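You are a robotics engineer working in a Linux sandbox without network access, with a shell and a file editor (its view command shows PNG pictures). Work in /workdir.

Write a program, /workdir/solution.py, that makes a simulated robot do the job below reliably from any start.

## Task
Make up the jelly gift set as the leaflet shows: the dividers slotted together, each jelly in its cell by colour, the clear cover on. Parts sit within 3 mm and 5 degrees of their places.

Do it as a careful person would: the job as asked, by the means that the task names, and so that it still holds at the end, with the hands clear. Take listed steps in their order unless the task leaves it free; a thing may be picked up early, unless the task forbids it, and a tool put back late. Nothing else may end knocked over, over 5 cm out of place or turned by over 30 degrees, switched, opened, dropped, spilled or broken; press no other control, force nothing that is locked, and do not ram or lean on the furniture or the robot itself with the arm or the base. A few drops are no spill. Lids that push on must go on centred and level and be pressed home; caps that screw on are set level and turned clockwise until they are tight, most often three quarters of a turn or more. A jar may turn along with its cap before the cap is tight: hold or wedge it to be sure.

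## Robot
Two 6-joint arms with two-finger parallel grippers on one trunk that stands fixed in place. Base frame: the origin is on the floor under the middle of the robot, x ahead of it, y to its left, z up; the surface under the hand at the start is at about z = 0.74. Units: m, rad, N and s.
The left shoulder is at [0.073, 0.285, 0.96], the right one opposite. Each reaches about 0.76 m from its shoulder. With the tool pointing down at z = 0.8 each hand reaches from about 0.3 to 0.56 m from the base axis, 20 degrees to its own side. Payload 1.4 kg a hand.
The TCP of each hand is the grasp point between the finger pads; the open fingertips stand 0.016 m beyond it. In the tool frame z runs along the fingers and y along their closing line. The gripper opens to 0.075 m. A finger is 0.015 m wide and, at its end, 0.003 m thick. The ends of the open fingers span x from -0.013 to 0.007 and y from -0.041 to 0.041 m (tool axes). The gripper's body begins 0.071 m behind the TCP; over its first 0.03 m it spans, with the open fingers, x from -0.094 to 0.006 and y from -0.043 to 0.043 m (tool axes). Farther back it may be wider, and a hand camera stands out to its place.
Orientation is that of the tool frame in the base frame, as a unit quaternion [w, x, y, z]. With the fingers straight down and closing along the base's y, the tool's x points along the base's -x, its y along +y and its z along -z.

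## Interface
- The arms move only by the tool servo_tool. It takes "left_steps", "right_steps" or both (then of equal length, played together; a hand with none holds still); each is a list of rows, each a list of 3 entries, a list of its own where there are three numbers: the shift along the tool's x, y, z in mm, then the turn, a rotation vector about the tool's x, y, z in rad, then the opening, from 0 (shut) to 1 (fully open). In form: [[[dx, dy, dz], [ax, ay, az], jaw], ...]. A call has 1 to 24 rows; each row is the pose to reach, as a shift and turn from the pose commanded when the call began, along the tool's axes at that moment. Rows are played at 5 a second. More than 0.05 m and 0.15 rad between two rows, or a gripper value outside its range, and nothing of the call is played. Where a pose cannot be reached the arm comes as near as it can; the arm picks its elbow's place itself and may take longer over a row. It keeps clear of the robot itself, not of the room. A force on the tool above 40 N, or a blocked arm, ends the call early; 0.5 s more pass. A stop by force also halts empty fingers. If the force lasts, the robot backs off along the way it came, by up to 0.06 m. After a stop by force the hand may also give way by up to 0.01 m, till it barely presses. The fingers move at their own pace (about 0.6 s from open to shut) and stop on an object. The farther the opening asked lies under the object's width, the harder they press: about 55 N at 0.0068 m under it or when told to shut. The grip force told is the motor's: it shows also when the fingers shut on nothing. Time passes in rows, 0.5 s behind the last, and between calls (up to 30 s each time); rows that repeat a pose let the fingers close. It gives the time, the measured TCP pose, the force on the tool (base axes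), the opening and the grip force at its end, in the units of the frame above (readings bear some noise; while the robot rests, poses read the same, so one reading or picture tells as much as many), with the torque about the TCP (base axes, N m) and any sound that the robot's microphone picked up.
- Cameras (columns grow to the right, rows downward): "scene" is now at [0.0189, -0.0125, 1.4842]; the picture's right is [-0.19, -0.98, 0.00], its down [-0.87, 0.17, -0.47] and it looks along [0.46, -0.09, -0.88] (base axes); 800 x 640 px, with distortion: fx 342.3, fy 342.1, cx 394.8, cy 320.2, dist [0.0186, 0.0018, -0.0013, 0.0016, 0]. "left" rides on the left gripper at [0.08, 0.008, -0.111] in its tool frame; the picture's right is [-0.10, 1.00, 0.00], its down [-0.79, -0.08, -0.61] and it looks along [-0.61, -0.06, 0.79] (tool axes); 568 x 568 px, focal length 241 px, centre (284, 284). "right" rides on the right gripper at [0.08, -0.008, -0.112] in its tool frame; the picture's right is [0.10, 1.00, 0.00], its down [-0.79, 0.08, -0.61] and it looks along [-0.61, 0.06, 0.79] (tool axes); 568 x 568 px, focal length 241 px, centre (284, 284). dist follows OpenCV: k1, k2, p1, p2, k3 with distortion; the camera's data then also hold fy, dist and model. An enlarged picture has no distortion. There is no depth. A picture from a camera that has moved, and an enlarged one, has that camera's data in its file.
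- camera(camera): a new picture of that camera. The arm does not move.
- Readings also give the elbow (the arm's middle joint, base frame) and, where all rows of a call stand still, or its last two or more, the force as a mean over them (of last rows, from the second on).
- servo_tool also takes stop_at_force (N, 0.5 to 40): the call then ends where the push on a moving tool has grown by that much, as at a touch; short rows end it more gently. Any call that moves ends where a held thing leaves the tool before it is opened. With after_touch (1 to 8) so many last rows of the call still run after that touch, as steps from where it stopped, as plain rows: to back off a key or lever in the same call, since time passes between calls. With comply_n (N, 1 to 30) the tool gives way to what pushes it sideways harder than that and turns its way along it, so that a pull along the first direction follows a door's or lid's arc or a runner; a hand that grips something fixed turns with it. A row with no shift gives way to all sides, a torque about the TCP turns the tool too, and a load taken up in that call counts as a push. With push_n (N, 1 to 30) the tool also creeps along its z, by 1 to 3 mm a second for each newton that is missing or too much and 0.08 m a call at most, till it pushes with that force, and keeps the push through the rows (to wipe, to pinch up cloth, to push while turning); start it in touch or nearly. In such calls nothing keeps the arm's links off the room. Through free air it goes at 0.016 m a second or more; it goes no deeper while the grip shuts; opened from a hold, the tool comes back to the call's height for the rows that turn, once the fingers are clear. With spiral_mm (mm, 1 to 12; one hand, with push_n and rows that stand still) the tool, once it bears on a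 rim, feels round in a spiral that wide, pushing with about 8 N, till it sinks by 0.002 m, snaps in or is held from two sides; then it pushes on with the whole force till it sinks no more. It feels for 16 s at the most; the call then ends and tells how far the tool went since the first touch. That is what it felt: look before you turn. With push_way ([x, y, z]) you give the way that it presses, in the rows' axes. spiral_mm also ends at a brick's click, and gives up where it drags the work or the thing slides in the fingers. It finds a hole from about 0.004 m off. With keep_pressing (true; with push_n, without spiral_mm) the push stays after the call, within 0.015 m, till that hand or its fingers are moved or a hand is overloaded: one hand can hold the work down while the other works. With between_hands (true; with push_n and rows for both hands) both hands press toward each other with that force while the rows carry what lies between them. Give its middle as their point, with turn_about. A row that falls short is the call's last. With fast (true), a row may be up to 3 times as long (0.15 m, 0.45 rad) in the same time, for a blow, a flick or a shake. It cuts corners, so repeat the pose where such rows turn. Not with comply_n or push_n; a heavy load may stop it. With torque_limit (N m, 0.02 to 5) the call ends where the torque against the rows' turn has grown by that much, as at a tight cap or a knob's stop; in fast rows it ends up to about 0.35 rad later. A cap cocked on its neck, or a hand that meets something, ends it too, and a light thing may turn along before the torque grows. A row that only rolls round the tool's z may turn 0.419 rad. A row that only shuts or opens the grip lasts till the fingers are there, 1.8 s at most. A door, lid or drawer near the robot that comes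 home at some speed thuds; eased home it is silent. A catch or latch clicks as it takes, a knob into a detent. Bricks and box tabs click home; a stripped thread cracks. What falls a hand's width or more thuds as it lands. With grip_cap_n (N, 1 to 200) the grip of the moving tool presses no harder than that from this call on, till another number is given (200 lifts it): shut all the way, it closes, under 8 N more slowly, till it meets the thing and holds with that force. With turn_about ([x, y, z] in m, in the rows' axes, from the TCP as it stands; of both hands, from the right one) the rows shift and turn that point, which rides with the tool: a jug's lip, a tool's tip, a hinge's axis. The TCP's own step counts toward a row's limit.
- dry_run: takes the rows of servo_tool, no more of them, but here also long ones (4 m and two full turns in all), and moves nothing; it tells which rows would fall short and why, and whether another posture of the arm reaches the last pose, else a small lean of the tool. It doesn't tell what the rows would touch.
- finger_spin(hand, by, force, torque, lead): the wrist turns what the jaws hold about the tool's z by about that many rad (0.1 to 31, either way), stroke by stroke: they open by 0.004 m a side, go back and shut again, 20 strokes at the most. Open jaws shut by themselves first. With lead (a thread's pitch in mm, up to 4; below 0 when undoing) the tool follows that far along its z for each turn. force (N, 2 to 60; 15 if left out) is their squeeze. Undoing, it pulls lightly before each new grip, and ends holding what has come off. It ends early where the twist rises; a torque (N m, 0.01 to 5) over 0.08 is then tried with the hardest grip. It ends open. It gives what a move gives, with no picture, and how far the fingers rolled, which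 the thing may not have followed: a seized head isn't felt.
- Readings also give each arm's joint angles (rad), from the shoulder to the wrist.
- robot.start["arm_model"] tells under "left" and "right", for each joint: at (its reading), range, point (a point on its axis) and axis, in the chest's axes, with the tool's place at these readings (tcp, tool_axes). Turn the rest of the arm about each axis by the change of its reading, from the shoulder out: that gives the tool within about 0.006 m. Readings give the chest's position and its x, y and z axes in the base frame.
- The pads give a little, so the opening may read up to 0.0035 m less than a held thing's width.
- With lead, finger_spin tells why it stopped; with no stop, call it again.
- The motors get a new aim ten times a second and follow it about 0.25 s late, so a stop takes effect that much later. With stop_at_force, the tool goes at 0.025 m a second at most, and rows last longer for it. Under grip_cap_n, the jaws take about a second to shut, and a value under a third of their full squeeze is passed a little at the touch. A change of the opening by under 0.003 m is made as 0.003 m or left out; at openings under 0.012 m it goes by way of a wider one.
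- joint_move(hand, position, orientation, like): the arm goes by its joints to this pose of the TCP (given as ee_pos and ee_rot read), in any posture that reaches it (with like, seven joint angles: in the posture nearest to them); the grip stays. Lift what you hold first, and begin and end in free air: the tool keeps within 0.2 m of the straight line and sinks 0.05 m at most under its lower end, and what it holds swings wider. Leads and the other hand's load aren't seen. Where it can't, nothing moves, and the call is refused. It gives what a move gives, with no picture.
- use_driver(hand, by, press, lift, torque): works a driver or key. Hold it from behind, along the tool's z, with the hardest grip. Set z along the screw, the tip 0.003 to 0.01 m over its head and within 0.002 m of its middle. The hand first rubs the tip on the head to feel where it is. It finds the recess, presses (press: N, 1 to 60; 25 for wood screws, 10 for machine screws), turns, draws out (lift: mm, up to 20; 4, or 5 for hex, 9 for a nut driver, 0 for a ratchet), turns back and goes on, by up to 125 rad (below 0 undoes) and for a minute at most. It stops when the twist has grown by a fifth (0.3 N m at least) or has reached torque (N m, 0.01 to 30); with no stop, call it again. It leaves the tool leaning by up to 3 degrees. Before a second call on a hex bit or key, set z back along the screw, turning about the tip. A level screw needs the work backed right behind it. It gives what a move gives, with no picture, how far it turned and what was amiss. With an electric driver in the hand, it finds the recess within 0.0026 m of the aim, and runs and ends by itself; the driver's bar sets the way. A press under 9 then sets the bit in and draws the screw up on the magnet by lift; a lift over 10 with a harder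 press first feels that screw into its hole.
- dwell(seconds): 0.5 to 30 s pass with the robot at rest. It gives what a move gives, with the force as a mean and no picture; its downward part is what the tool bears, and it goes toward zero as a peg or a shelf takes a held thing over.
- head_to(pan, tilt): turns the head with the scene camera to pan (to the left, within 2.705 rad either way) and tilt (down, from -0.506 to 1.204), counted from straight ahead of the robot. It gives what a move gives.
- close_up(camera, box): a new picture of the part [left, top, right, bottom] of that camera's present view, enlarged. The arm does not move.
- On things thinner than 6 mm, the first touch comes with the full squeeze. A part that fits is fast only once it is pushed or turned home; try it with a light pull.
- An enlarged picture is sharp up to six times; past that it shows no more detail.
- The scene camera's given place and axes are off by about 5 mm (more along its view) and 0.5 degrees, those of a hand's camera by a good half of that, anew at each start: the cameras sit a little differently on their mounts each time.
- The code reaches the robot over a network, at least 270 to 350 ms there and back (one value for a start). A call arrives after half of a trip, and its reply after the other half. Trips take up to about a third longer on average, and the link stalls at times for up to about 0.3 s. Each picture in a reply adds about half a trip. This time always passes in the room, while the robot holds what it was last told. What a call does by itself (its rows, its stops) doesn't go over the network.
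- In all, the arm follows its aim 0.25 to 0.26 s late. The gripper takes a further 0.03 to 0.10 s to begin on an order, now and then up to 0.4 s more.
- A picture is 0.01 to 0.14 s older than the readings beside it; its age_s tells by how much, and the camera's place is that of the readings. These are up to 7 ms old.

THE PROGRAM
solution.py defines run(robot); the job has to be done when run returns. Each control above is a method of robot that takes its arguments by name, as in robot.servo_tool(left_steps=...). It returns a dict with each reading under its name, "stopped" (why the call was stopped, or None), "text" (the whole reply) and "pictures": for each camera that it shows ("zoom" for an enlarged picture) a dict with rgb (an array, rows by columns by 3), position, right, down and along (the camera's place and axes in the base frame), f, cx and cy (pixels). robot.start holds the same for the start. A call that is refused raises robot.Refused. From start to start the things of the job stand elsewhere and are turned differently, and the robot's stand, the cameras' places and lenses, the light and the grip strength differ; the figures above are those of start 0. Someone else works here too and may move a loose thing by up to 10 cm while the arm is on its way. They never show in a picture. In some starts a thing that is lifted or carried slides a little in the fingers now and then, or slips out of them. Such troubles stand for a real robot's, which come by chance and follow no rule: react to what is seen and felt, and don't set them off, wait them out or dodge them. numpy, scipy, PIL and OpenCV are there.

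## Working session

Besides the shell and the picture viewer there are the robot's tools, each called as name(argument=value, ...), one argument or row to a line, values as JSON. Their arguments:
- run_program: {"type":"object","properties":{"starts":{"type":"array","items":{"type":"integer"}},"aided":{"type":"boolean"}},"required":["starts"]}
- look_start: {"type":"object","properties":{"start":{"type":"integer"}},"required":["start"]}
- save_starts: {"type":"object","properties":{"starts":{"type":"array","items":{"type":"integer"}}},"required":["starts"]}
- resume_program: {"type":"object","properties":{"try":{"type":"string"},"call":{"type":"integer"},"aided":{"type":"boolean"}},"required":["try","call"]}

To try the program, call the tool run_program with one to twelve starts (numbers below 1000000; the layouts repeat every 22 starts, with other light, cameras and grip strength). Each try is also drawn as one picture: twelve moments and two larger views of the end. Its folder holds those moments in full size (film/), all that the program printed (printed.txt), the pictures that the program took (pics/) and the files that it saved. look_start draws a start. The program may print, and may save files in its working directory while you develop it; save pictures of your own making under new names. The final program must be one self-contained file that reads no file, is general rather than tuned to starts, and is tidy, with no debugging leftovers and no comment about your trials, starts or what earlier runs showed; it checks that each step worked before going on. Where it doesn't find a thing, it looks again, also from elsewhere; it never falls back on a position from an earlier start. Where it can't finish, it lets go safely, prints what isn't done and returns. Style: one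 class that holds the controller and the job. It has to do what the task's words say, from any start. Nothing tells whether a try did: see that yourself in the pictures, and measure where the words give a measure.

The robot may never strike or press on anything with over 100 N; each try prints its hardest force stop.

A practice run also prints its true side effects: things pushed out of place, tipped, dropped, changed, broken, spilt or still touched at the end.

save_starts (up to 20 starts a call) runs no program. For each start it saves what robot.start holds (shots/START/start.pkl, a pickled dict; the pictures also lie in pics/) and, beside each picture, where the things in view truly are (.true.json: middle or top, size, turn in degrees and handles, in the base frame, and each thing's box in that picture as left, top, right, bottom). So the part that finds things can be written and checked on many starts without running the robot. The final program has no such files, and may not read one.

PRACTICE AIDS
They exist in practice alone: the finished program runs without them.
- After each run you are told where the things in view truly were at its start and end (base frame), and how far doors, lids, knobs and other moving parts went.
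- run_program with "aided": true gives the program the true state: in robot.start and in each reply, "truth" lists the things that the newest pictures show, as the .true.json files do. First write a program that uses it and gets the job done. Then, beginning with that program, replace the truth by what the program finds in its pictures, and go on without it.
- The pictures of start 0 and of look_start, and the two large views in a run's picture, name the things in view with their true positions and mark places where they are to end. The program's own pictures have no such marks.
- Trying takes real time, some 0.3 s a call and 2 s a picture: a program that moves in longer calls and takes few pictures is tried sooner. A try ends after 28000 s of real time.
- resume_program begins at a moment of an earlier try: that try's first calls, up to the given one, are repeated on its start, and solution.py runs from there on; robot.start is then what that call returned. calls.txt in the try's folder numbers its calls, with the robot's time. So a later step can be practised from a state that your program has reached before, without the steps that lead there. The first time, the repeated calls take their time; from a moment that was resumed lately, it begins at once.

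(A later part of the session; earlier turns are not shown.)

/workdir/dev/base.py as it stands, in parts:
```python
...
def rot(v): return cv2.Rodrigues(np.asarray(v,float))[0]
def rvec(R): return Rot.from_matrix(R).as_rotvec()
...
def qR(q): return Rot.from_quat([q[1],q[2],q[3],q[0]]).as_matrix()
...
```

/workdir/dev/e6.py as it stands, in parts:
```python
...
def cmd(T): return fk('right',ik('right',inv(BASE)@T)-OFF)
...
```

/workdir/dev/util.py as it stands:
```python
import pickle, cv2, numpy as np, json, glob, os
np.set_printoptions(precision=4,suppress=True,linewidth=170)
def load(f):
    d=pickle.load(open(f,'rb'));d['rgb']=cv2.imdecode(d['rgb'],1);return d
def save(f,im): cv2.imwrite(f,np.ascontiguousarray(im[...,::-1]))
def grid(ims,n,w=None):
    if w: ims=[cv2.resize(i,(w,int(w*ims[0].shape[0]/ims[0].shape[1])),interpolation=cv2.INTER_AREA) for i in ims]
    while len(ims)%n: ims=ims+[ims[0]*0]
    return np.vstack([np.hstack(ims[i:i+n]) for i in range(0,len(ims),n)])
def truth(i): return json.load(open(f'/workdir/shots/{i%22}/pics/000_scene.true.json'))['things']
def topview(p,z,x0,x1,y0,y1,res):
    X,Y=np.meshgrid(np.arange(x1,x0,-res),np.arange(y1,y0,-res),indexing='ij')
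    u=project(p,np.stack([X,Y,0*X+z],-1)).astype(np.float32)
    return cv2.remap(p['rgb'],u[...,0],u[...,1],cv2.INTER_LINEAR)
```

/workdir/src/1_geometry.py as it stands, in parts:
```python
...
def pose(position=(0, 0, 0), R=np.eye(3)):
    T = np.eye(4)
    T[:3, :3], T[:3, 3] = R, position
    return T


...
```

View /workdir/v/a.png

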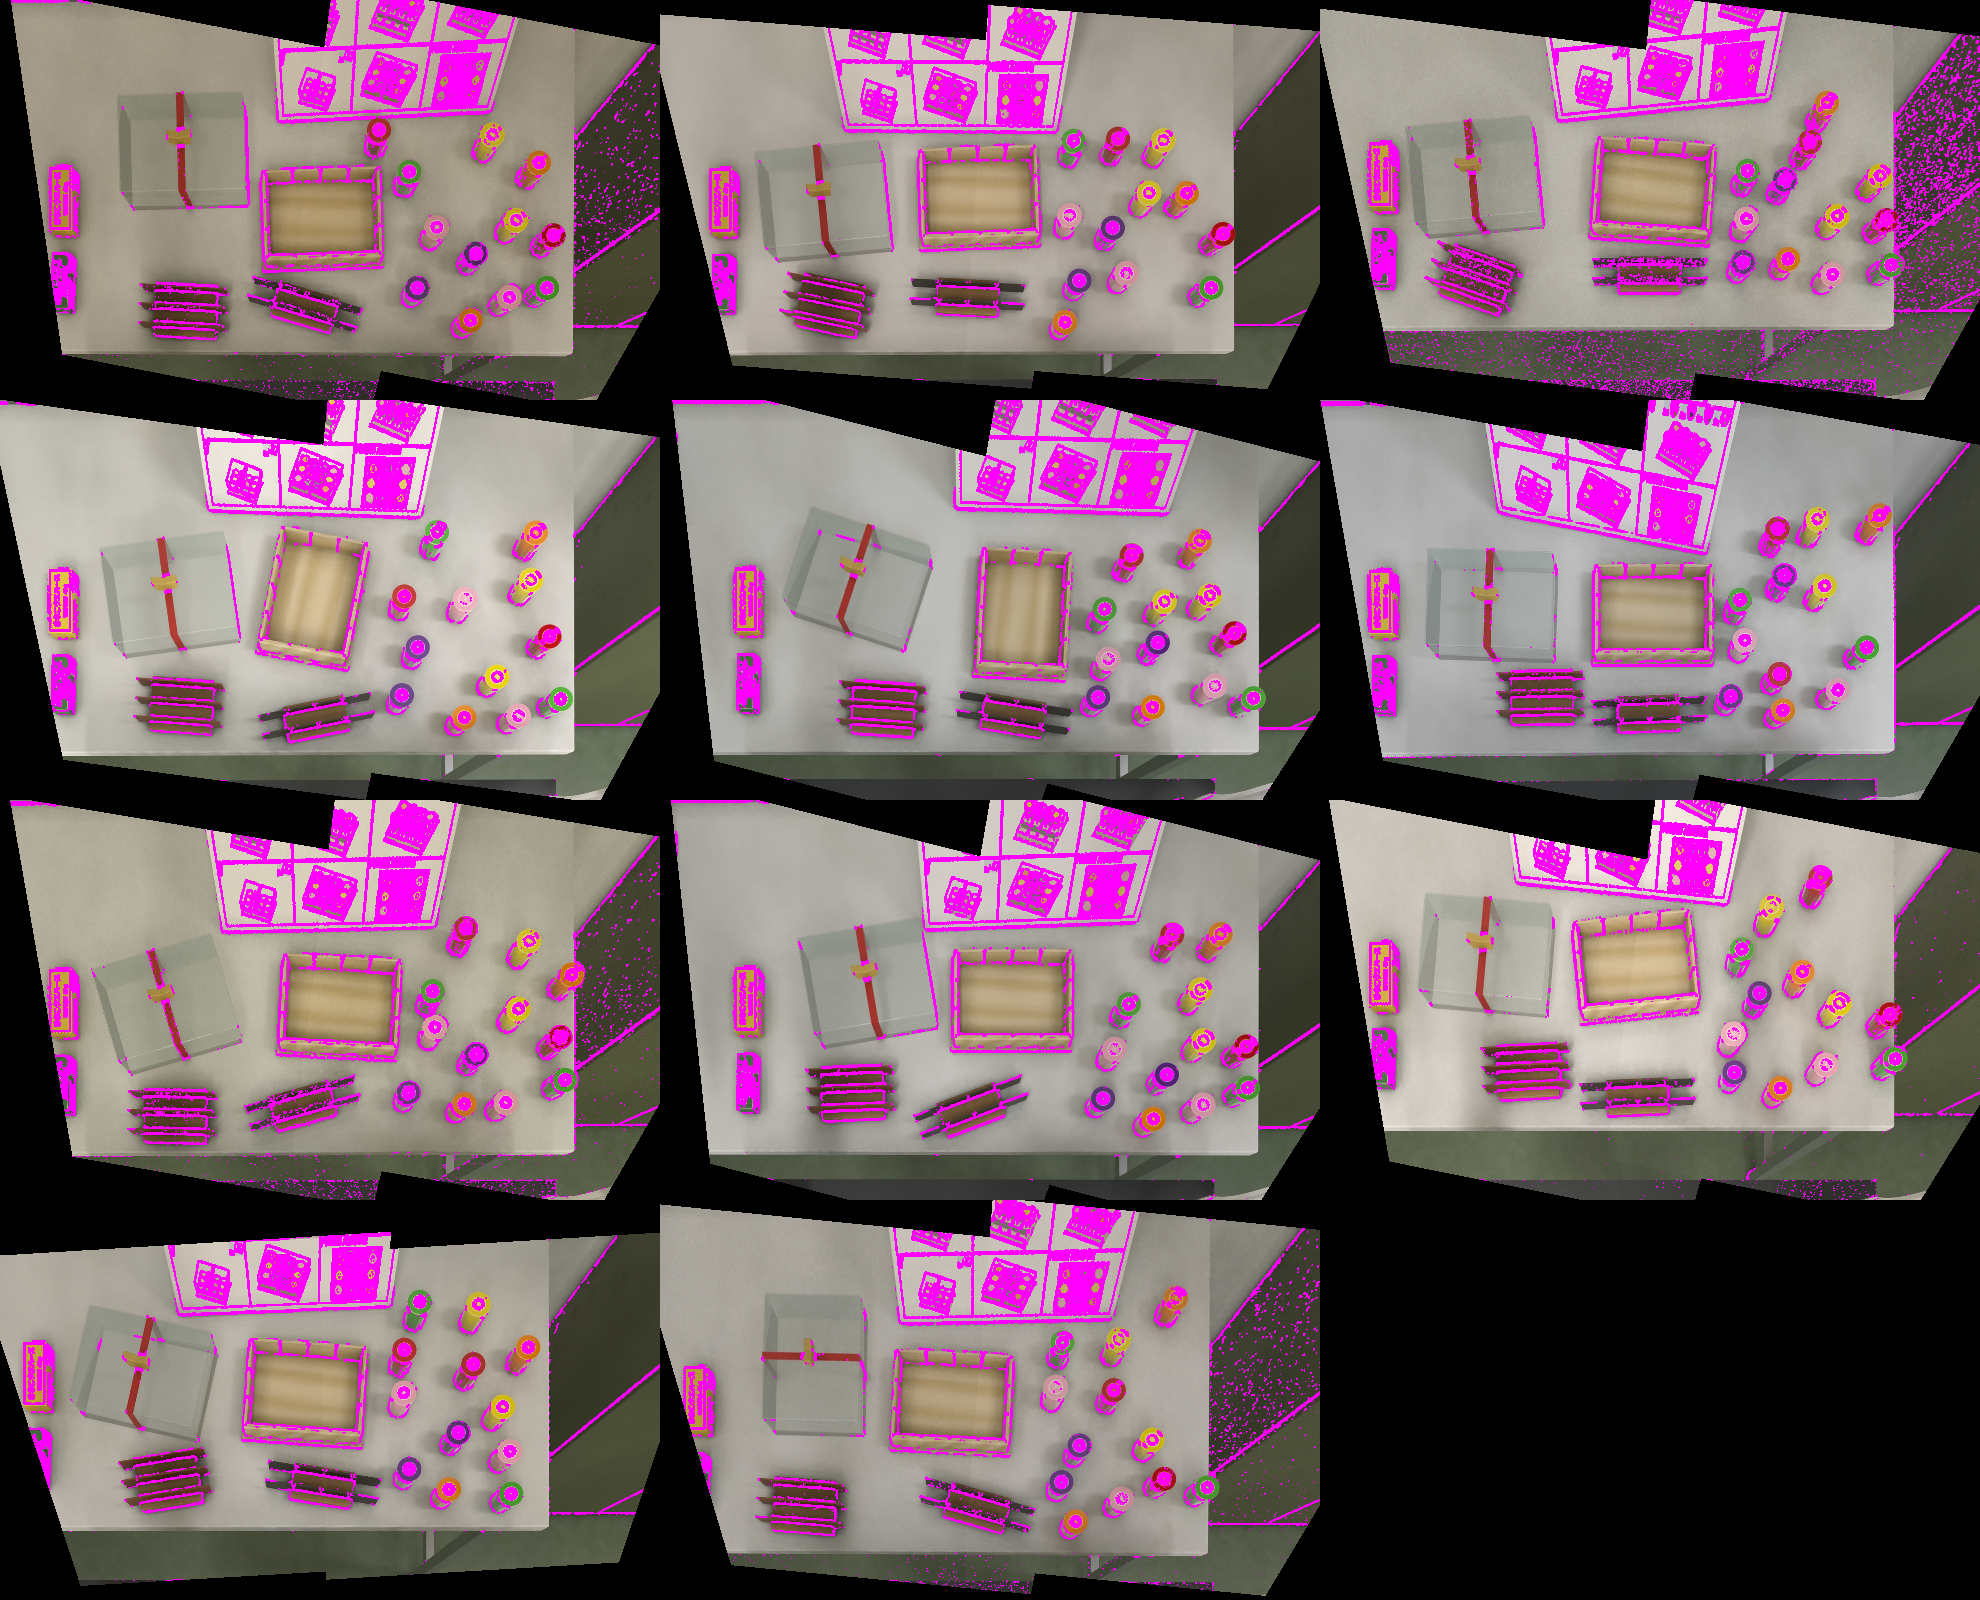

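```bash
cd /workdir && python3 -c "
exec(open('dev/lib.py').read())
for run in ['runs/005_start0','runs/005_start9','runs/011_start0']:
    log=pickle.load(open(run+'/log.pkl','rb'))
    prev=None;E=[];C=[];N=[]
    for name,kw,r,p,x in log:
        if name=='servo_tool' and 'right_steps' in kw:
            h='right'
            row=kw[h+'_steps'][-1];D=pose(rot(row[1]),np.array(row[0])/1e3)
            T=pose(qR(r[h+'_ee_rot']),r[h+'_ee_pos'])
            if prev is not None:
                a=prev@D;cmd=cmd@D;E.append(np.r_[(T-a)[:3,3]*1e3,np.degrees(rvec(T[:3,:3]@a[:3,:3].T))]);C.append(np.r_[(T-cmd)[:3,3]*1e3,np.degrees(rvec(T[:3,:3]@cmd[:3,:3].T))]);N.append(len(kw[h+'_steps']))
            else: cmd=T
            prev=T
    E=np.array(E);C=np.array(C);N=np.array(N);print(len(E),'meas big',E[N>1].std(0),'small',E[N==1].std(0),'\n cmd',C.std(0),C[-1],'\n ac',[np.corrcoef(E[1:,j],E[:-1,j])[0,1].round(2) for j in range(6)])
"
```

```text
68 meas big [1.244  1.0119 1.4196 0.1953 0.306  0.4014] small [0.4962 0.5221 0.531  0.0819 0.12   0.0893] 
 cmd [0.6838 0.8288 0.7472 0.1383 0.1954 0.1869] [-0.8601  2.5711  0.4542  0.2871  0.2819 -0.166 ] 
 ac [np.float64(-0.21), np.float64(-0.19), np.float64(-0.21), np.float64(-0.57), np.float64(-0.4), np.float64(-0.69)]
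68 meas big [1.0652 1.6736 1.4485 0.2725 0.2502 0.3767] small [0.4674 0.5202 0.5749 0.1057 0.1256 0.1069] 
 cmd [0.6651 1.0005 0.8707 0.1436 0.1526 0.1996] [ 0.8769 -0.6479  1.4114  0.2866  0.1775 -0.1521] 
 ac [np.float64(-0.21), np.float64(-0.42), np.float64(-0.42), np.float64(-0.53), np.float64(-0.48), np.float64(-0.62)]
27 meas big [0.8602 0.5199 4.0577 0.1448 0.3638 0.2057] small [0.5681 0.9196 1.3725 0.0975 0.2066 0.1378] 
 cmd [0.6783 0.7601 2.3971 0.1397 0.22   0.1743] [-0.1213 -0.265  -1.633  -0.073   0.1591  0.2788] 
 ac [np.float64(-0.11), np.float64(-0.43), np.float64(-0.2), np.float64(-0.03), np.float64(-0.03), np.float64(-0.13)]
```

```bash
cd /workdir && ls . src dev && cat src/1_geometry.py
```

```text
.:
dev
pics
runs
shots
solution.py
src
start0
sv
v

dev:
a1.py
a2.py
a3.py
a4.py
a5.py
a6.py
base.py
covers.pkl
d1.py
e1.py
e2.py
e3.py
e4.py
e5.py
e6.py
f1.py
f2.py
g1.py
g2.py
k0.py
lib.py
m1.py
m2.py
m3.py
m4.py
m5.py
m6.py
m7.py
off.py
off_old.py
t1.py
traycams.pkl
trayviews.pkl
util.py

src:
1_geometry.py
2_models.py
3_vision.py
5_filter.py
"""Makes up the jelly gift set: five dividers, twelve jellies by colour, the clear cover.

Every part has a model of convex solids. Its edges are matched in the pictures, and one
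Kalman filter keeps the parts' places together with the errors of the cameras and arms.
Units are m and rad, except for the models, which are given in mm.
"""
from functools import cache
from itertools import product
from types import SimpleNamespace as Record

import cv2
import numpy as np
from scipy import ndimage
from scipy.spatial import ConvexHull

TABLE = 0.74
SIDE = {"left": 1.0, "right": -1.0}


# ---------------------------------------------------------------- poses

def rotation(vector):
    return cv2.Rodrigues(np.asarray(vector, float))[0]


def rotation_vector(R):
    axis = np.array([R[2, 1] - R[1, 2], R[0, 2] - R[2, 0], R[1, 0] - R[0, 1]]) / 2
    sine = np.linalg.norm(axis)
    if sine < 1e-6 and np.trace(R) < 0:
        return cv2.Rodrigues(R)[0].ravel()
    return axis * np.arctan2(sine, (np.trace(R) - 1) / 2) / max(sine, 1e-15)


def pose(position=(0, 0, 0), R=np.eye(3)):
    T = np.eye(4)
    T[:3, :3], T[:3, 3] = R, position
    return T


def upright(x, y, z=0.0, yaw=0.0):
    return pose((x, y, z), rotation((0, 0, yaw)))


def inverse(T):
    return pose(-T[:3, :3].T @ T[:3, 3], T[:3, :3].T)


def nudge(step):
    """The pose for a shift and a rotation vector."""
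    return pose(step[:3], rotation(step[3:]))


def step_between(A, B):
    """The shift and rotation vector, in the axes of pose A, that lead to pose B."""
    D = inverse(A) @ B
    return np.r_[D[:3, 3], rotation_vector(D[:3, :3])]


def adjoint(T):
    """Carries a small step from the axes of pose T over to the axes that T is given in."""
    A = np.zeros((6, 6))
    A[:3, :3] = A[3:, 3:] = T[:3, :3]
    A[:3, 3:] = np.cross(T[:3, 3], T[:3, :3].T).T
    return A


def moved(T, points):
    return np.asarray(points) @ T[:3, :3].T + T[:3, 3]


def raised(T, height):
    return pose((0, 0, height)) @ T


def yaw_of(T):
    return np.arctan2(T[1, 0], T[0, 0])


def lean_of(T):
    return np.arccos(np.clip(T[2, 2], -1, 1))


def wrapped(angle, period=2 * np.pi):
    return (angle + period / 2) % period - period / 2


def unit(vectors):
    return vectors / (np.linalg.norm(vectors, axis=-1, keepdims=True) + 1e-12)


def tool_pose(position, heading=0.0, tilt=0.0):
    """Fingers down, then tilted toward the heading; they close across the heading."""
    return pose(position, rotation((0, 0, heading)) @ rotation((0, np.pi - tilt, 0)))


# ---------------------------------------------------------------- the arms

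JOINT_LOW = np.array([-2.58, -1.535, 0.30, -1.535, 0.035, -2.059])
JOINT_HIGH = np.array([3.01, 2.059, 3.054, 1.535, 3.106, 2.059])
UPPER_ARM, FOREARM, WRIST = 0.264, np.array([0.245, 0.0, 0.06]), 0.074
WRIST_IN_TOOL = np.array([-0.044, 0.0, -0.1663])
JOINT_AXES = (2, 1, 1, 1, 0, 2)
CAMERA_MOUNT = {"left": nudge((0.0799, 0.0080, -0.1112, -0.4957, -0.5480, 1.6022)),
                "right": nudge((0.0798, -0.0077, -0.1121, -0.5335, -0.4833, 1.4152))}


def shoulder(hand):
    return np.array([0.06, 0.3 * SIDE[hand], 0.96])


def link_poses(hand, q):
    """The poses of the six links and of the tool, from the shoulder out."""
    side, right = SIDE[hand], np.pi / 2
    links = [pose(shoulder(hand), rotation((0, 0, -side * q[0])))]
    for offset, turn in (((0.02, 0, 0), (0, q[1], 0)),
                         ((0, 0, UPPER_ARM), (0, q[2] - right, 0)),
                         (FOREARM, (0, q[3] - right, 0)),
                         ((0, 0, -WRIST), (side * (q[4] - right), 0, 0)),
                         ((0, 0, 0), (0, 0, side * q[5])),
                         (WRIST_IN_TOOL, (0, np.pi, 0))):
        links.append(links[-1] @ pose(offset, rotation(turn)))
    return links


def joints_for(hand, T):
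    """The joint angles for one tool pose or a stack of them; NaN where out of reach."""
    side, R = SIDE[hand], T[..., :3, :3]
    x, y, z = np.moveaxis(T[..., :3, 3] + R @ WRIST_IN_TOOL - shoulder(hand), -1, 0)
    swing = np.arctan2(y, x)
    c, s = np.cos(swing)[..., None], np.sin(swing)[..., None]
    out, across = c * R[..., 0, :] + s * R[..., 1, :], c * R[..., 1, :] - s * R[..., 0, :]
    pitch = np.arctan2(out[..., 2], -R[..., 2, 2])
    reach, height = np.hypot(x, y) - 0.02 - WRIST * np.sin(pitch), z + WRIST * np.cos(pitch)
    forearm = np.linalg.norm(FOREARM)
    cosine = (reach ** 2 + height ** 2 - UPPER_ARM ** 2 - forearm ** 2) / (2 * UPPER_ARM * forearm)
    bend = np.arccos(np.where(abs(cosine) <= 1, cosine, np.nan))
    lift = np.arctan2(reach, height) - np.arctan2(forearm * np.sin(bend), UPPER_ARM + forearm * cosine)
    elbow = bend + np.arctan2(FOREARM[2], FOREARM[0])
    return np.stack([-side * swing, lift, elbow, np.pi - pitch - lift - elbow,
                     np.pi / 2 + side * np.arcsin(np.clip(across[..., 2], -1, 1)),
                     side * np.arctan2(-across[..., 0], across[..., 1])], -1)


def joint_margin(q):
    """How far the joint nearest to its limit is from it; negative where out of reach."""
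    return np.nan_to_num(np.minimum(q - JOINT_LOW, JOINT_HIGH - q).min(-1), nan=-1.0)
```

```bash
cd /workdir && cat src/2_models.py src/3_vision.py
```

```text
# ---------------------------------------------------------------- models

TABLE_RGB = np.array([160.0, 153.0, 140.0])
WOOD, RACK_BROWN, DARK_GREY, RED_BROWN = (182, 156, 112), (108, 82, 54), (58, 55, 50), (110, 66, 42)
GLASS, RIBBON, GOLD, UNKNOWN = (144, 145, 135), (152, 51, 43), (170, 138, 70), (np.nan,) * 3
JELLY_RGB = {"orange": (186, 110, 26), "purple": (91, 57, 115), "green": (74, 148, 53),
             "pink": (201, 146, 156), "yellow": (198, 182, 23), "red": (157, 43, 43)}
PATTERN = (("orange", "purple", "green", "pink"),
           ("yellow", "red", "red", "yellow"),
           ("pink", "green", "purple", "orange"))
PITCH, FLOOR, DIVIDER_HEIGHT, JELLY_HEIGHT, COVER_HEIGHT = 0.054, 0.006, 0.028, 0.044, 0.052


def box(xs, ys, zs):
    return list(product(xs, ys, zs))


def prism(outline, ys):
    return [(x, y, z) for x, z in outline for y in ys]


def cone(radii, zs, sides=24):
    angles = np.arange(sides) * 2 * np.pi / sides
    return [(r * np.cos(a) / np.cos(np.pi / sides), r * np.sin(a) / np.cos(np.pi / sides), z)
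            for r, z in zip(radii, zs) for a in angles]


def model(solids, spacing=4.0):
    """Joins convex solids, each (corners, colour), and spreads sample points over their edges."""
    planes, colours, corners, points, tangents = [], [], [], [np.zeros((0, 3))], [np.zeros((0, 3))]
    for vertices, colour in solids:
        hull = ConvexHull(np.array(vertices, float))
        faces = hull.equations[np.unique(hull.equations.round(5), axis=0, return_index=True)[1]]
        planes.append(faces * [1, 1, 1, 1e-3])
        colours.append(colour)
        corners.append(hull.points * 1e-3)
        if colour is UNKNOWN:
            continue
        on_face = abs(hull.points @ faces[:, :3].T + faces[:, 3]) < 1e-4
        for i, j in zip(*np.nonzero(np.triu(on_face.astype(int) @ on_face.T >= 2, 1))):
            edge = hull.points[j] - hull.points[i]
            count = int(np.linalg.norm(edge) / spacing + 0.6)
            points.append(hull.points[i] + np.outer(np.arange(count) + 0.5, edge) / max(count, 1))
            tangents.append(np.tile(unit(edge), (count, 1)))
    sizes = [len(p) for p in planes]
    low, high = np.vstack(corners).min(0), np.vstack(corners).max(0)
    return Record(planes=np.vstack(planes), first=np.cumsum([0] + sizes[:-1]), corners=corners,
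                  owner=np.repeat(np.arange(len(sizes)), sizes), colours=np.array(colours, float),
                  points=np.vstack(points) * 1e-3, tangents=np.vstack(tangents),
                  low=low, high=high, middle=(low + high) / 2, radius=np.linalg.norm(high - low) / 2)


def tray_model():
    solids = [box((-119.5, 119.5), (-92.5, 92.5), (0, 6))]
    section = ((109.5, 6), (109.5, 34), (111.6, 34), (113.6, 31), (113.6, 6))
    for quarter in range(4):
        inset, trim, grooves = (27, 0, (-54, 0, 54)) if quarter % 2 else (0, 27, (-27, 27))
        wall = [[(x, end * (x - trim), z) for x, z in section for end in (-1, 1)]]
        for a, b in zip((None, *grooves), (*grooves, None)):
            wall.append([(x, y, z) for x in (106.5, 109.5) for gap, z in ((2, 6), (2, 32), (3.7, 34))
                         for y in (trim - 106.5 if a is None else a + gap, 106.5 - trim if b is None else b - gap)])
        solids += [moved(upright(0, 0, 0, quarter * np.pi / 2) @ pose((-inset, 0, 0)), piece) for piece in wall]
    return model([(piece, WOOD) for piece in solids], 6.0)


def divider_model(half, slots, slots_up, colour):
    outlines = [[(end * x, z) for end in (-1, 1) for x, z in ((half - 2, 0), (half, 2), (half, 14))]]
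    for a, b in zip((-half, *np.add(slots, 2)), (*np.subtract(slots, 2), half)):
        outlines.append([(a, 14), (a, 26), (a + 2, 28), (b - 2, 28), (b, 26), (b, 14)])
    return model([(prism([(x, z if slots_up else 28 - z) for x, z in outline], (-1.5, 1.5)), colour)
                  for outline in outlines])


def jelly_model(rgb):
    """The translucent cup has no outline to trust; the lid and its printed ring have."""
    pale = 0.5 * np.array(rgb) + 0.5 * np.array((205, 195, 178))
    return model([(cone((16, 20), (0, 43), 12), UNKNOWN), (cone((22.5, 22.5), (43, 44)), rgb),
                  (cone((13.75, 13.75), (44, 44.02)), pale), (cone((11.75, 11.75), (44.02, 44.04)), rgb)], 5.0)


def cover_model():
    bow = [prism(((0, 51.6), (end * 17.7, 51.6), (end * 23.2, 70.6), (0, 67.6)), (-6.7, 6.7)) for end in (-1, 1)]
    return model([(box((-117.3, 117.3), (-90.2, 90.2), (0, 51.6)), GLASS),
                  (box((-7, 7), (-90.5, 90.5), (0, 51.9)), RIBBON), (bow[0], GOLD), (bow[1], GOLD)], 5.0)


def fingertips_model():
    """The fully open fingers, of which the tips and the inner edges are matched."""
    tip = [(x, y, z) for xs, ys, z in (((6, -6.6), (0, 2.8), 16), ((6, -16.5), (0, 5.35), 2)) for x in xs for y in ys]
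    blade = prism(((6, 2), (-16.5, 2), (-42.7, -35), (6, -35)), (0, 1))
    rest = box((-15, 8), (1, 8), (3,)) + box((-70, 8), (1, 30), (-60,))
    return model([((np.array(piece) + (0, 37.5, 0)) * (1, side, 1), colour) for side in (-1, 1)
                  for piece, colour in ((tip, DARK_GREY), (blade, DARK_GREY), (rest, UNKNOWN))], 1.5)


SHAPES = {"tray": tray_model(), "cover": cover_model(), "fingertips": fingertips_model(),
          "long": divider_model(109, (-54, 0, 54), True, DARK_GREY),
          "short": divider_model(82, (-27, 27), False, RED_BROWN),
          "long rack": model([(box((-60, 60), (-34, 34), (0, 15)), RACK_BROWN)], 6.0),
          "short rack": model([(box((-60, 60), (-52, 52), (0, 15)), RACK_BROWN)], 6.0),
          **{colour: jelly_model(rgb) for colour, rgb in JELLY_RGB.items()}}
FINGER = np.array([(-6.6, 0, 16), (6, 0, 16), (-6.6, 3, 16), (6, 3, 16), (6, 7, -5), (-22, 3, -5),
                   (6, 0, -63), (6, 27, -63), (-80, 0, -63), (-80, 27, -63)])


@cache
def gripper_model(width):
    """The gripper as something that hides the view, a little larger than it is."""
    finger = np.vstack([FINGER + offset for offset in box((-2, 2), (-1.5, 2), (0, 2))]) + (0, 500 * width, 0)
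    body = box((-96, 12), (-52, 52), (-190, -58))
    return model([(finger, UNKNOWN), (finger * (1, -1, 1), UNKNOWN), (body, UNKNOWN)])


ARM_LINKS = {1: model([(box((-55, 55), (-55, 55), (-50, 310)), UNKNOWN)]),
             2: model([(box((-45, 285), (-50, 50), (-40, 110)), UNKNOWN)]),
             3: model([(box((-45, 45), (-50, 50), (-110, 40)), UNKNOWN)]),
             6: model([(box((0, 104), (-24, 24), (-138, -106)), UNKNOWN)])}


# ---------------------------------------------------------------- matching edges

LUMA_CHROMA = np.array([[0.2, 0.2, 0.2], [0.7, 0.0, -0.7], [-0.5, 1.0, -0.5]]) / TABLE_RGB


def pixels(view, points):
    """Where points in the camera's axes lie in its picture."""
    return view.centre + view.f * points[..., :2] / np.maximum(points[..., 2:], 1e-3)


def cast(eye, targets, bodies, shrink=0.0):
    """Follows rays from the eye through the targets into bodies, each (model, pose).

    Gives the depth of the first hit, as a share of the way to the target, and the colour there."""
    depth = np.full(len(targets), np.inf)
    colour = np.tile(TABLE_RGB, (len(targets), 1))
    rays = targets - eye
    directions = unit(rays)
    for shape, T in bodies:
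        to_middle = moved(T, shape.middle) - eye
        near = np.nonzero(np.linalg.norm(np.cross(directions, to_middle), axis=1) < shape.radius)[0]
        if not len(near):
            continue
        normals = shape.planes[:, :3] @ T[:3, :3].T
        rate = (normals @ rays[near].T + 1e-12).astype(np.float32)
        along = (normals @ (T[:3, 3] - eye) - shape.planes[:, 3] - shrink).astype(np.float32)[:, None] / rate
        entry = np.where(rate < 0, along, -np.inf)
        enter = np.maximum.reduceat(entry, shape.first)
        leave = np.minimum.reduceat(np.where(rate > 0, along, np.inf), shape.first)
        enter[(enter >= leave) | (enter < 0)] = np.inf
        hit = np.nonzero(enter.min(0) < depth[near])[0]
        solid, ray = enter[:, hit].argmin(0), near[hit]
        face = np.where(shape.owner[:, None] == solid, entry[:, hit], -np.inf).argmax(0)
        depth[ray] = enter[solid, hit]
        height = eye[2] + depth[ray] * rays[ray, 2] - TABLE
        shade = (0.8 + 0.2 * normals[face, 2]) * np.clip(0.78 + 6.5 * height, 0.78, 1)
        colour[ray] = shape.colours[solid] * shade[:, None]
    return depth, colour


def expected_edges(view, camera, shape, T, others):
    """The points on a thing's edges that should show, with the change of colour across them."""
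    eye, bodies = camera[:3, 3], [(shape, T), *others]
    points = moved(T, shape.points)
    across = np.cross(shape.tangents @ T[:3, :3].T, unit(points - eye))
    local = moved(inverse(camera), points)
    spots = pixels(view, local)
    inside = (spots > 4).all(1) & (spots < view.size - 5).all(1) & (local[:, 2] > 0.02)
    chosen = np.nonzero(inside & (np.linalg.norm(across, axis=1) > 0.3))[0]
    chosen = chosen[cast(eye, points[chosen], bodies, 1e-4)[0] > 1]
    aside = unit(across[chosen]) * 3e-4
    sides = cast(eye, np.vstack([points[chosen] + aside, points[chosen] - aside]), bodies)[1]
    contrast = np.subtract(*np.split(sides, 2)) @ LUMA_CHROMA.T
    clear = np.nan_to_num(np.linalg.norm(contrast, axis=1)) > 0.045
    chosen, aside, contrast = chosen[clear], aside[clear], contrast[clear]
    spots = spots[chosen]
    tangent = unit(pixels(view, moved(inverse(camera) @ T, (shape.points + 1e-4 * shape.tangents)[chosen])) - spots)
    normal = tangent[:, ::-1] * (1, -1)
    normal *= np.sign(((pixels(view, moved(inverse(camera), points[chosen] + aside)) - spots) * normal).sum(1))[:, None]
    x, y, z = local[chosen].T
    gain = np.c_[normal, -(normal[:, 0] * x + normal[:, 1] * y) / z] * (view.f / z)[:, None]
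    gain = gain @ camera[:3, :3].T @ T[:3, :3]
    return Record(spots=spots, normal=normal, contrast=contrast, points=shape.points[chosen],
                  jacobian=np.c_[gain, np.cross(shape.points[chosen], gain)])


def edge_candidates(view, edges, reach):
    """Along each point's normal, the offsets and strengths of the best fitting colour steps."""
    offsets = np.arange(-np.ceil(reach) - 1, np.ceil(reach) + 1.1, 0.5)
    line = edges.spots[:, None] + edges.normal[:, None] * offsets[:, None]
    tangent = (edges.normal[:, ::-1] * (1, -1))[:, None]
    profile = sum(cv2.remap(view.channels, (line + k * tangent).astype(np.float32), None, cv2.INTER_CUBIC,
                            borderMode=cv2.BORDER_REPLICATE) for k in (-1.5, 0, 1.5)) / 3
    change = (profile[:, 2:] - profile[:, :-2]) * 2.5
    response = np.maximum((change * unit(edges.contrast)[:, None]).sum(2), 1e-9)
    likeness = response / (np.linalg.norm(change, axis=2) + 1e-6)
    wanted = 0.015 + 0.2 * np.linalg.norm(edges.contrast, axis=1)[:, None]
    strength = (response ** 2 / (response ** 2 + wanted ** 2) * likeness ** 2)[:, 1:-1]
    before, here, after = response[:, :-2], response[:, 1:-1], response[:, 2:]
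    strength *= (here > before) & (here >= after)
    place = offsets[2:-2] + 0.25 * (before - after) / np.minimum(before - 2 * here + after, -1e-9)
    best = np.argsort(-strength, axis=1)[:, :int(2 + reach / 10)]
    return np.take_along_axis(place, best, 1), np.take_along_axis(strength, best, 1)


def align(view, edges, mean, root, spread):
    """Finds the step of a thing's pose that lays its edges best on the picture's.

    The prior is mean + root @ (unit noise). The search begins at many steps, drawn spread
    times as widely as the prior. Gives what the picture says of the step in information form."""
    J = edges.jacobian @ root
    width = np.percentile(np.linalg.norm(J, axis=1), 90) * spread
    places, strengths = edge_candidates(view, edges, np.clip(3 * width, 3, 90))
    prior = np.linalg.solve(root, mean)
    steps = np.random.default_rng(0).normal(size=(int(np.clip(12 * width, 1, 96)), 6)) * spread
    steps[0] = 0
    worth = min(0.5, 40 / len(J))
    blurs = np.geomspace(max(0.6 * width, 1.0), 0.7, 5 + int(3 * np.log1p(width)))
    for blur in blurs:
        misses = places - (steps @ J.T)[:, :, None]
        weights = strengths * np.exp(-0.5 * np.minimum((misses / blur) ** 2, 60))
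        found = weights.sum(2)
        weights /= found[:, :, None] + 0.15
        gains = weights.sum(2) * worth / blur ** 2
        pull = (weights * places).sum(2) @ J * worth / blur ** 2 + prior
        steps = np.linalg.solve((J.T * gains[:, None]) @ J + np.eye(6), pull[..., None])[..., 0]
    best = np.argmax(worth * np.log1p(found / 0.15).sum(1) - 0.25 * ((steps - prior) ** 2).sum(1))
    return Record(information=(edges.jacobian.T * gains[best]) @ edges.jacobian, found=found[best] > 0.2,
                  pull=np.linalg.solve(root.T, pull[best] - prior), width=width)


def view_of(picture):
    """A picture with its camera's stated pose and with the colour channels used for matching."""
    U, _, V = np.linalg.svd(np.array([picture["right"], picture["down"], picture["along"]]).T)
    rgb = np.asarray(picture["rgb"], np.float32)
    return Record(rgb=rgb, stated=pose(picture["position"], U @ V), f=picture["f"],
                  centre=np.array([picture["cx"], picture["cy"]]), size=np.array(rgb.shape[1::-1]),
                  channels=cv2.GaussianBlur(rgb @ LUMA_CHROMA.T.astype(np.float32), (0, 0), 0.7))
```

```bash
cd /workdir && cat src/5_filter.py dev/off.py dev/f1.py
```

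```text
# ---------------------------------------------------------------- the controller and the job

SCENE_ERROR = np.array([0.005, 0.005, 0.008, 0.009, 0.009, 0.009])
MOUNT_ERROR = np.array([0.003, 0.003, 0.003, 0.005, 0.005, 0.005])
SHOULDER_ERROR = np.array([0.002, 0.002, 0.002, 0.005, 0.005, 0.005])
LINK_ERROR = np.array([0.0007, 0.0007, 0.0007, 0.003, 0.003, 0.003])
JOINT_OFFSET = np.array([0.015, 0.015, 0.02, 0.035, 0.035, 0.035])
JOINT_PLAY = np.array([0.0014, 0.0005, 0.0004, 0.0008, 0.0008, 0.0008])
JOINT_SAG = np.array([0.0, 0.015, 0.015, 0.015, 0.015, 0.0])
SUPPORT = 0.45


def flat(shift, turn):
    """The uncertainty of a thing that stands on something level."""
    return np.array([shift, shift, 1e-4, 3e-4, 3e-4, turn])


class GiftSet:
    """Drives the robot and does the job."""

    def __init__(self, robot):
        self.robot = robot
        self.mean, self.covariance = np.zeros(0), np.zeros((0, 0))
        self.scene_states = self.new_states(SCENE_ERROR)
        self.arms = {hand: self.new_arm(hand) for hand in SIDE}
        self.things = []
        self.note(robot.start)

    # ------------------------------------------------------------ the filter

    def new_states(self, sigmas):
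        states = len(self.mean) + np.arange(len(sigmas))
        self.mean, self.covariance = np.pad(self.mean, (0, len(states))), np.pad(self.covariance, (0, len(states)))
        self.covariance[states, states] = np.square(sigmas)
        return states

    def new_arm(self, hand):
        """An arm whose links, joints and camera all lie a little off from what is read."""
        links = [self.new_states(np.r_[LINK_ERROR, offset, play, sag])
                 for offset, play, sag in zip(JOINT_OFFSET, JOINT_PLAY, JOINT_SAG)]
        return Record(hand=hand, kind="arm", q=np.zeros(6), jaw=1.0, held=None, links=links,
                      play=np.array(links)[:, 7], base=self.new_states(SHOULDER_ERROR),
                      mount=self.new_states(MOUNT_ERROR))

    def new_thing(self, kind, T, sigmas, parent=None):
        return Record(kind=kind, shape=SHAPES[kind], parent=parent, T=T, states=self.new_states(sigmas))

    def restate(self, thing, T, sigmas, parent=None):
        """Forgets where a thing was: it is now at about T, and rides on the parent."""
        thing.parent, thing.T = parent, inverse(self.where(parent)) @ T
        self.mean[thing.states] = self.covariance[thing.states] = self.covariance[:, thing.states] = 0
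        self.covariance[thing.states, thing.states] = np.square(sigmas)

    def loosen(self, thing, sigmas):
        self.covariance[thing.states, thing.states] += np.square(sigmas)

    def note(self, reply):
        """Takes in the readings of a reply. A joint that has moved lies anew in its play."""
        for hand, arm in self.arms.items():
            if hand + "_ee_pos" not in reply:
                continue
            q = np.delete(reply[hand + "_joint angles"], 2)
            kept = 0.9 * np.exp(-abs(q - arm.q) / 0.003)
            self.mean[arm.play] *= kept
            self.covariance[arm.play] *= kept[:, None]
            self.covariance[:, arm.play] *= kept
            self.covariance[arm.play, arm.play] += (1 - kept ** 2) * JOINT_PLAY ** 2
            w, *xyz = reply[hand + "_ee_rot"]
            turn = unit(np.array(xyz)) * 2 * np.arctan2(np.linalg.norm(xyz), w)
            arm.q, arm.read = q, pose(reply[hand + "_ee_pos"], rotation(turn))
            arm.width, arm.force = reply[hand + "_width"], np.array(reply[hand + "_contact_force"])

    def arm_chain(self, arm, q):
        """The steps from the base to the tool, each (pose, states, how the states nudge it)."""
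        links = [pose(shoulder(arm.hand)), *link_poses(arm.hand, q)]
        chain = [(links[0], arm.base, np.eye(6))]
        for k, axis in enumerate(JOINT_AXES):
            lever = np.cross(links[k + 1][:3, axis], links[-1][:3, 3] - links[k + 1][:3, 3])[2]
            effect = np.c_[np.eye(6), np.outer(np.eye(6)[3 + axis], (1, 1, lever))]
            chain.append((inverse(links[k]) @ links[k + 1], arm.links[k], effect))
        return chain + [(inverse(links[-2]) @ links[-1], [], np.zeros((6, 0)))]

    def chain(self, thing):
        if thing is None:
            return []
        if thing.kind == "arm":
            rest = inverse(link_poses(thing.hand, thing.q)[-1]) @ thing.read
            return self.arm_chain(thing, thing.q) + [(rest, [], np.zeros((6, 0)))]
        return self.chain(thing.parent) + [(thing.T, thing.states, np.eye(6))]

    @staticmethod
    def follow(chain, x):
        """The pose at a chain's end for the state x, and how a change of x steps it."""
        T, H = np.eye(4), np.zeros((6, len(x)))
        for fixed, states, effect in chain:
            link = fixed @ nudge(effect @ x[states])
            T, H = T @ link, adjoint(inverse(link)) @ H
            H[:, states] += effect
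        return T, H

    def where(self, thing):
        return self.follow(self.chain(thing), self.mean)[0]

    def eye(self, view):
        return self.follow(view.chain, self.mean)[0]

    def screens(self, view, thing):
        """What may hide a thing or lie behind it in a view."""
        bodies = [(other.shape, self.where(other)) for other in self.things if other is not thing]
        if thing.kind == "fingertips":
            return bodies
        for arm in self.arms.values():
            links = link_poses(arm.hand, arm.q)[:-1] + [self.where(arm)]
            bodies.append((gripper_model(round(arm.width, 3)), links[-1]))
            if view.arm is not arm:
                bodies += [(shape, links[k]) for k, shape in ARM_LINKS.items()]
        return bodies

    def observe(self, view, thing, support=SUPPORT):
        """Matches a thing in a view, and learns from it if enough of its edges are there.

        Gives the share of the edges that was found, or None if the view doesn't show the thing."""
        chain, others = self.chain(thing), self.screens(view, thing)
        floor = np.diag(np.repeat((1e-4, 1e-4 / thing.shape.radius), 3) ** 2)
        x, spread = self.mean, 1.0
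        while True:
            (camera, Hc), (T, H) = self.follow(view.chain, x), self.follow(chain, x)
            H = H - adjoint(inverse(T) @ camera) @ Hc
            cross = self.covariance @ H.T
            S, mean = H @ cross + 1e-12 * np.eye(6), H @ (self.mean - x)
            edges = expected_edges(view, camera, thing.shape, T, others)
            if len(edges.spots) < 20:
                return None
            match = align(view, edges, mean, np.linalg.cholesky(S), spread)
            soften = np.linalg.inv(np.eye(6) + match.information @ floor)
            information = soften @ match.information
            gain = cross @ np.linalg.inv(np.eye(6) + information @ S)
            x = self.mean + gain @ (soften @ match.pull - information @ mean)
            if match.width < 1:
                break
            spread *= max(0.2, 0.5 / match.width)
        if match.found.mean() >= support:
            covariance = self.covariance - gain @ information @ cross.T
            self.mean, self.covariance = x, (covariance + covariance.T) / 2
        return match.found.mean()

    def attach(self, view, camera):
        """Ties a view to its camera. A hand's picture also tells the hand's place most exactly."""
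        view.arm = self.arms.get(camera)
        view.chain = [(view.stated, self.scene_states, np.eye(6))]
        if view.arm:
            view.arm.read = view.stated @ inverse(CAMERA_MOUNT[camera])
            view.chain = self.chain(view.arm) + [(CAMERA_MOUNT[camera], view.arm.mount, np.eye(6))]
        return view

# offline helpers on top of src/1..3
import pickle,json,glob,os,sys,time
for f in sorted(glob.glob('/workdir/src/[1-9]*.py')): exec(compile(open(f).read(),f,'exec'))
exec(open('/workdir/dev/util.py').read())
from scipy.spatial.transform import Rotation as Rot
def qpose(r,h):
    q=r[h+'_ee_rot'];return pose(r[h+'_ee_pos'],Rot.from_quat([*q[1:],q[0]]).as_matrix())
def V(f):
    p=load(f);v=view_of(p);v.cam=p['cam'];v.last=p['last'];v.name=f;return v
def draw(v,es,im=None):
    im=v.rgb.astype('uint8').copy() if im is None else im
    for e,m in es:
        for a,f in zip(e.spots,m.found):
            x,y=np.round(a).astype(int)
            if 0<x<im.shape[1]-1 and 0<y<im.shape[0]-1: im[y:y+2,x:x+2]=(0,255,0) if f else (255,0,255)
    return im
_align=align;LAST=[None]
def align(v,e,*a):
    m=_align(v,e,*a);LAST[0]=(e,m);return m
def tT(t,z=TABLE): return upright(*t['centre'][:2],z,np.radians(t['yaw']))
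def true_things(i):
    tr=truth(i);W=[('tray',tT(tr[0]))]
    for k in range(1,6): W.append(('long' if k<3 else 'short',tT(tr[k],.748)))
    for n,ks in(('long',[1,2]),('short',[3,4,5])): W.append((n+' rack',upright(*np.mean([tr[k]['centre'][:2] for k in ks],0),TABLE,np.radians(tr[ks[0]]['yaw']))))
    for k,t in enumerate(tr[6:]):
        if 'jelly' in t['name']: W.append((t['name'].split()[0],tT(t)))
    return W
def feed(job,f):
    v=V(f);job.note(v.last);return job.attach(v,v.cam)
exec(open('dev/off.py').read())
for st in(0,9):
    run=f'runs/005_start{st}';job=GiftSet(Record(start=load(run+'/l.pk')['last']))
    job.things=[job.new_thing(k,T,flat(.002,.015 if k not in JELLY_RGB else 1e-3)) for k,T in true_things(st)]
    t=time.time()
    for n in 'lr':
        v=feed(job,f'{run}/{n}.pk');print([None if q is None else round(float(q),2) for q in [job.observe(v,th) for th in job.things]])
    print('scene',job.mean[:6]*1e3,np.sqrt(np.diag(job.covariance))[:6]*1e3,time.time()-t)
    arm=job.arms['right'];out=[];E=[]
    for f in sorted(glob.glob(run+'/[RS]*.pk')):
        t=time.time();v=feed(job,f);A,H=job.follow(job.chain(arm),job.mean);C0=job.eye(v)
        qs=[job.observe(v,th) for th in sorted(job.things,key=lambda th:np.linalg.norm(job.where(th)[:3,3]-A[:3,3])-2*th.shape.radius)]
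        qs=[q for q in qs if q is not None];B=job.where(arm);d=np.r_[(B-A)[:3,3]*1e3,np.degrees(rotation_vector(B[:3,:3]@A[:3,:3].T))]
        E.append(d)
        if len(E)<10: print(os.path.basename(f),d.round(2),len(qs),np.round([min(qs),np.median(qs)],2),'%.1fs'%(time.time()-t))
        out.append(dict(f=f,C=job.eye(v),stated=v.stated,q=arm.q,n=sum(q>.45 for q in qs)))
    E=np.array(E);print('R',E[6:36].std(0),'S',E[36:].std(0))
    for l in arm.links: print((job.mean[l]*1e3).round(1))
    print((job.mean[arm.base]*1e3).round(1),(job.mean[arm.mount]*1e3).round(1),(job.mean[:6]*1e3).round(1))
    print([((job.where(th)-th.T)[:2,3]*1e3).round(1).tolist() for th in job.things])
```

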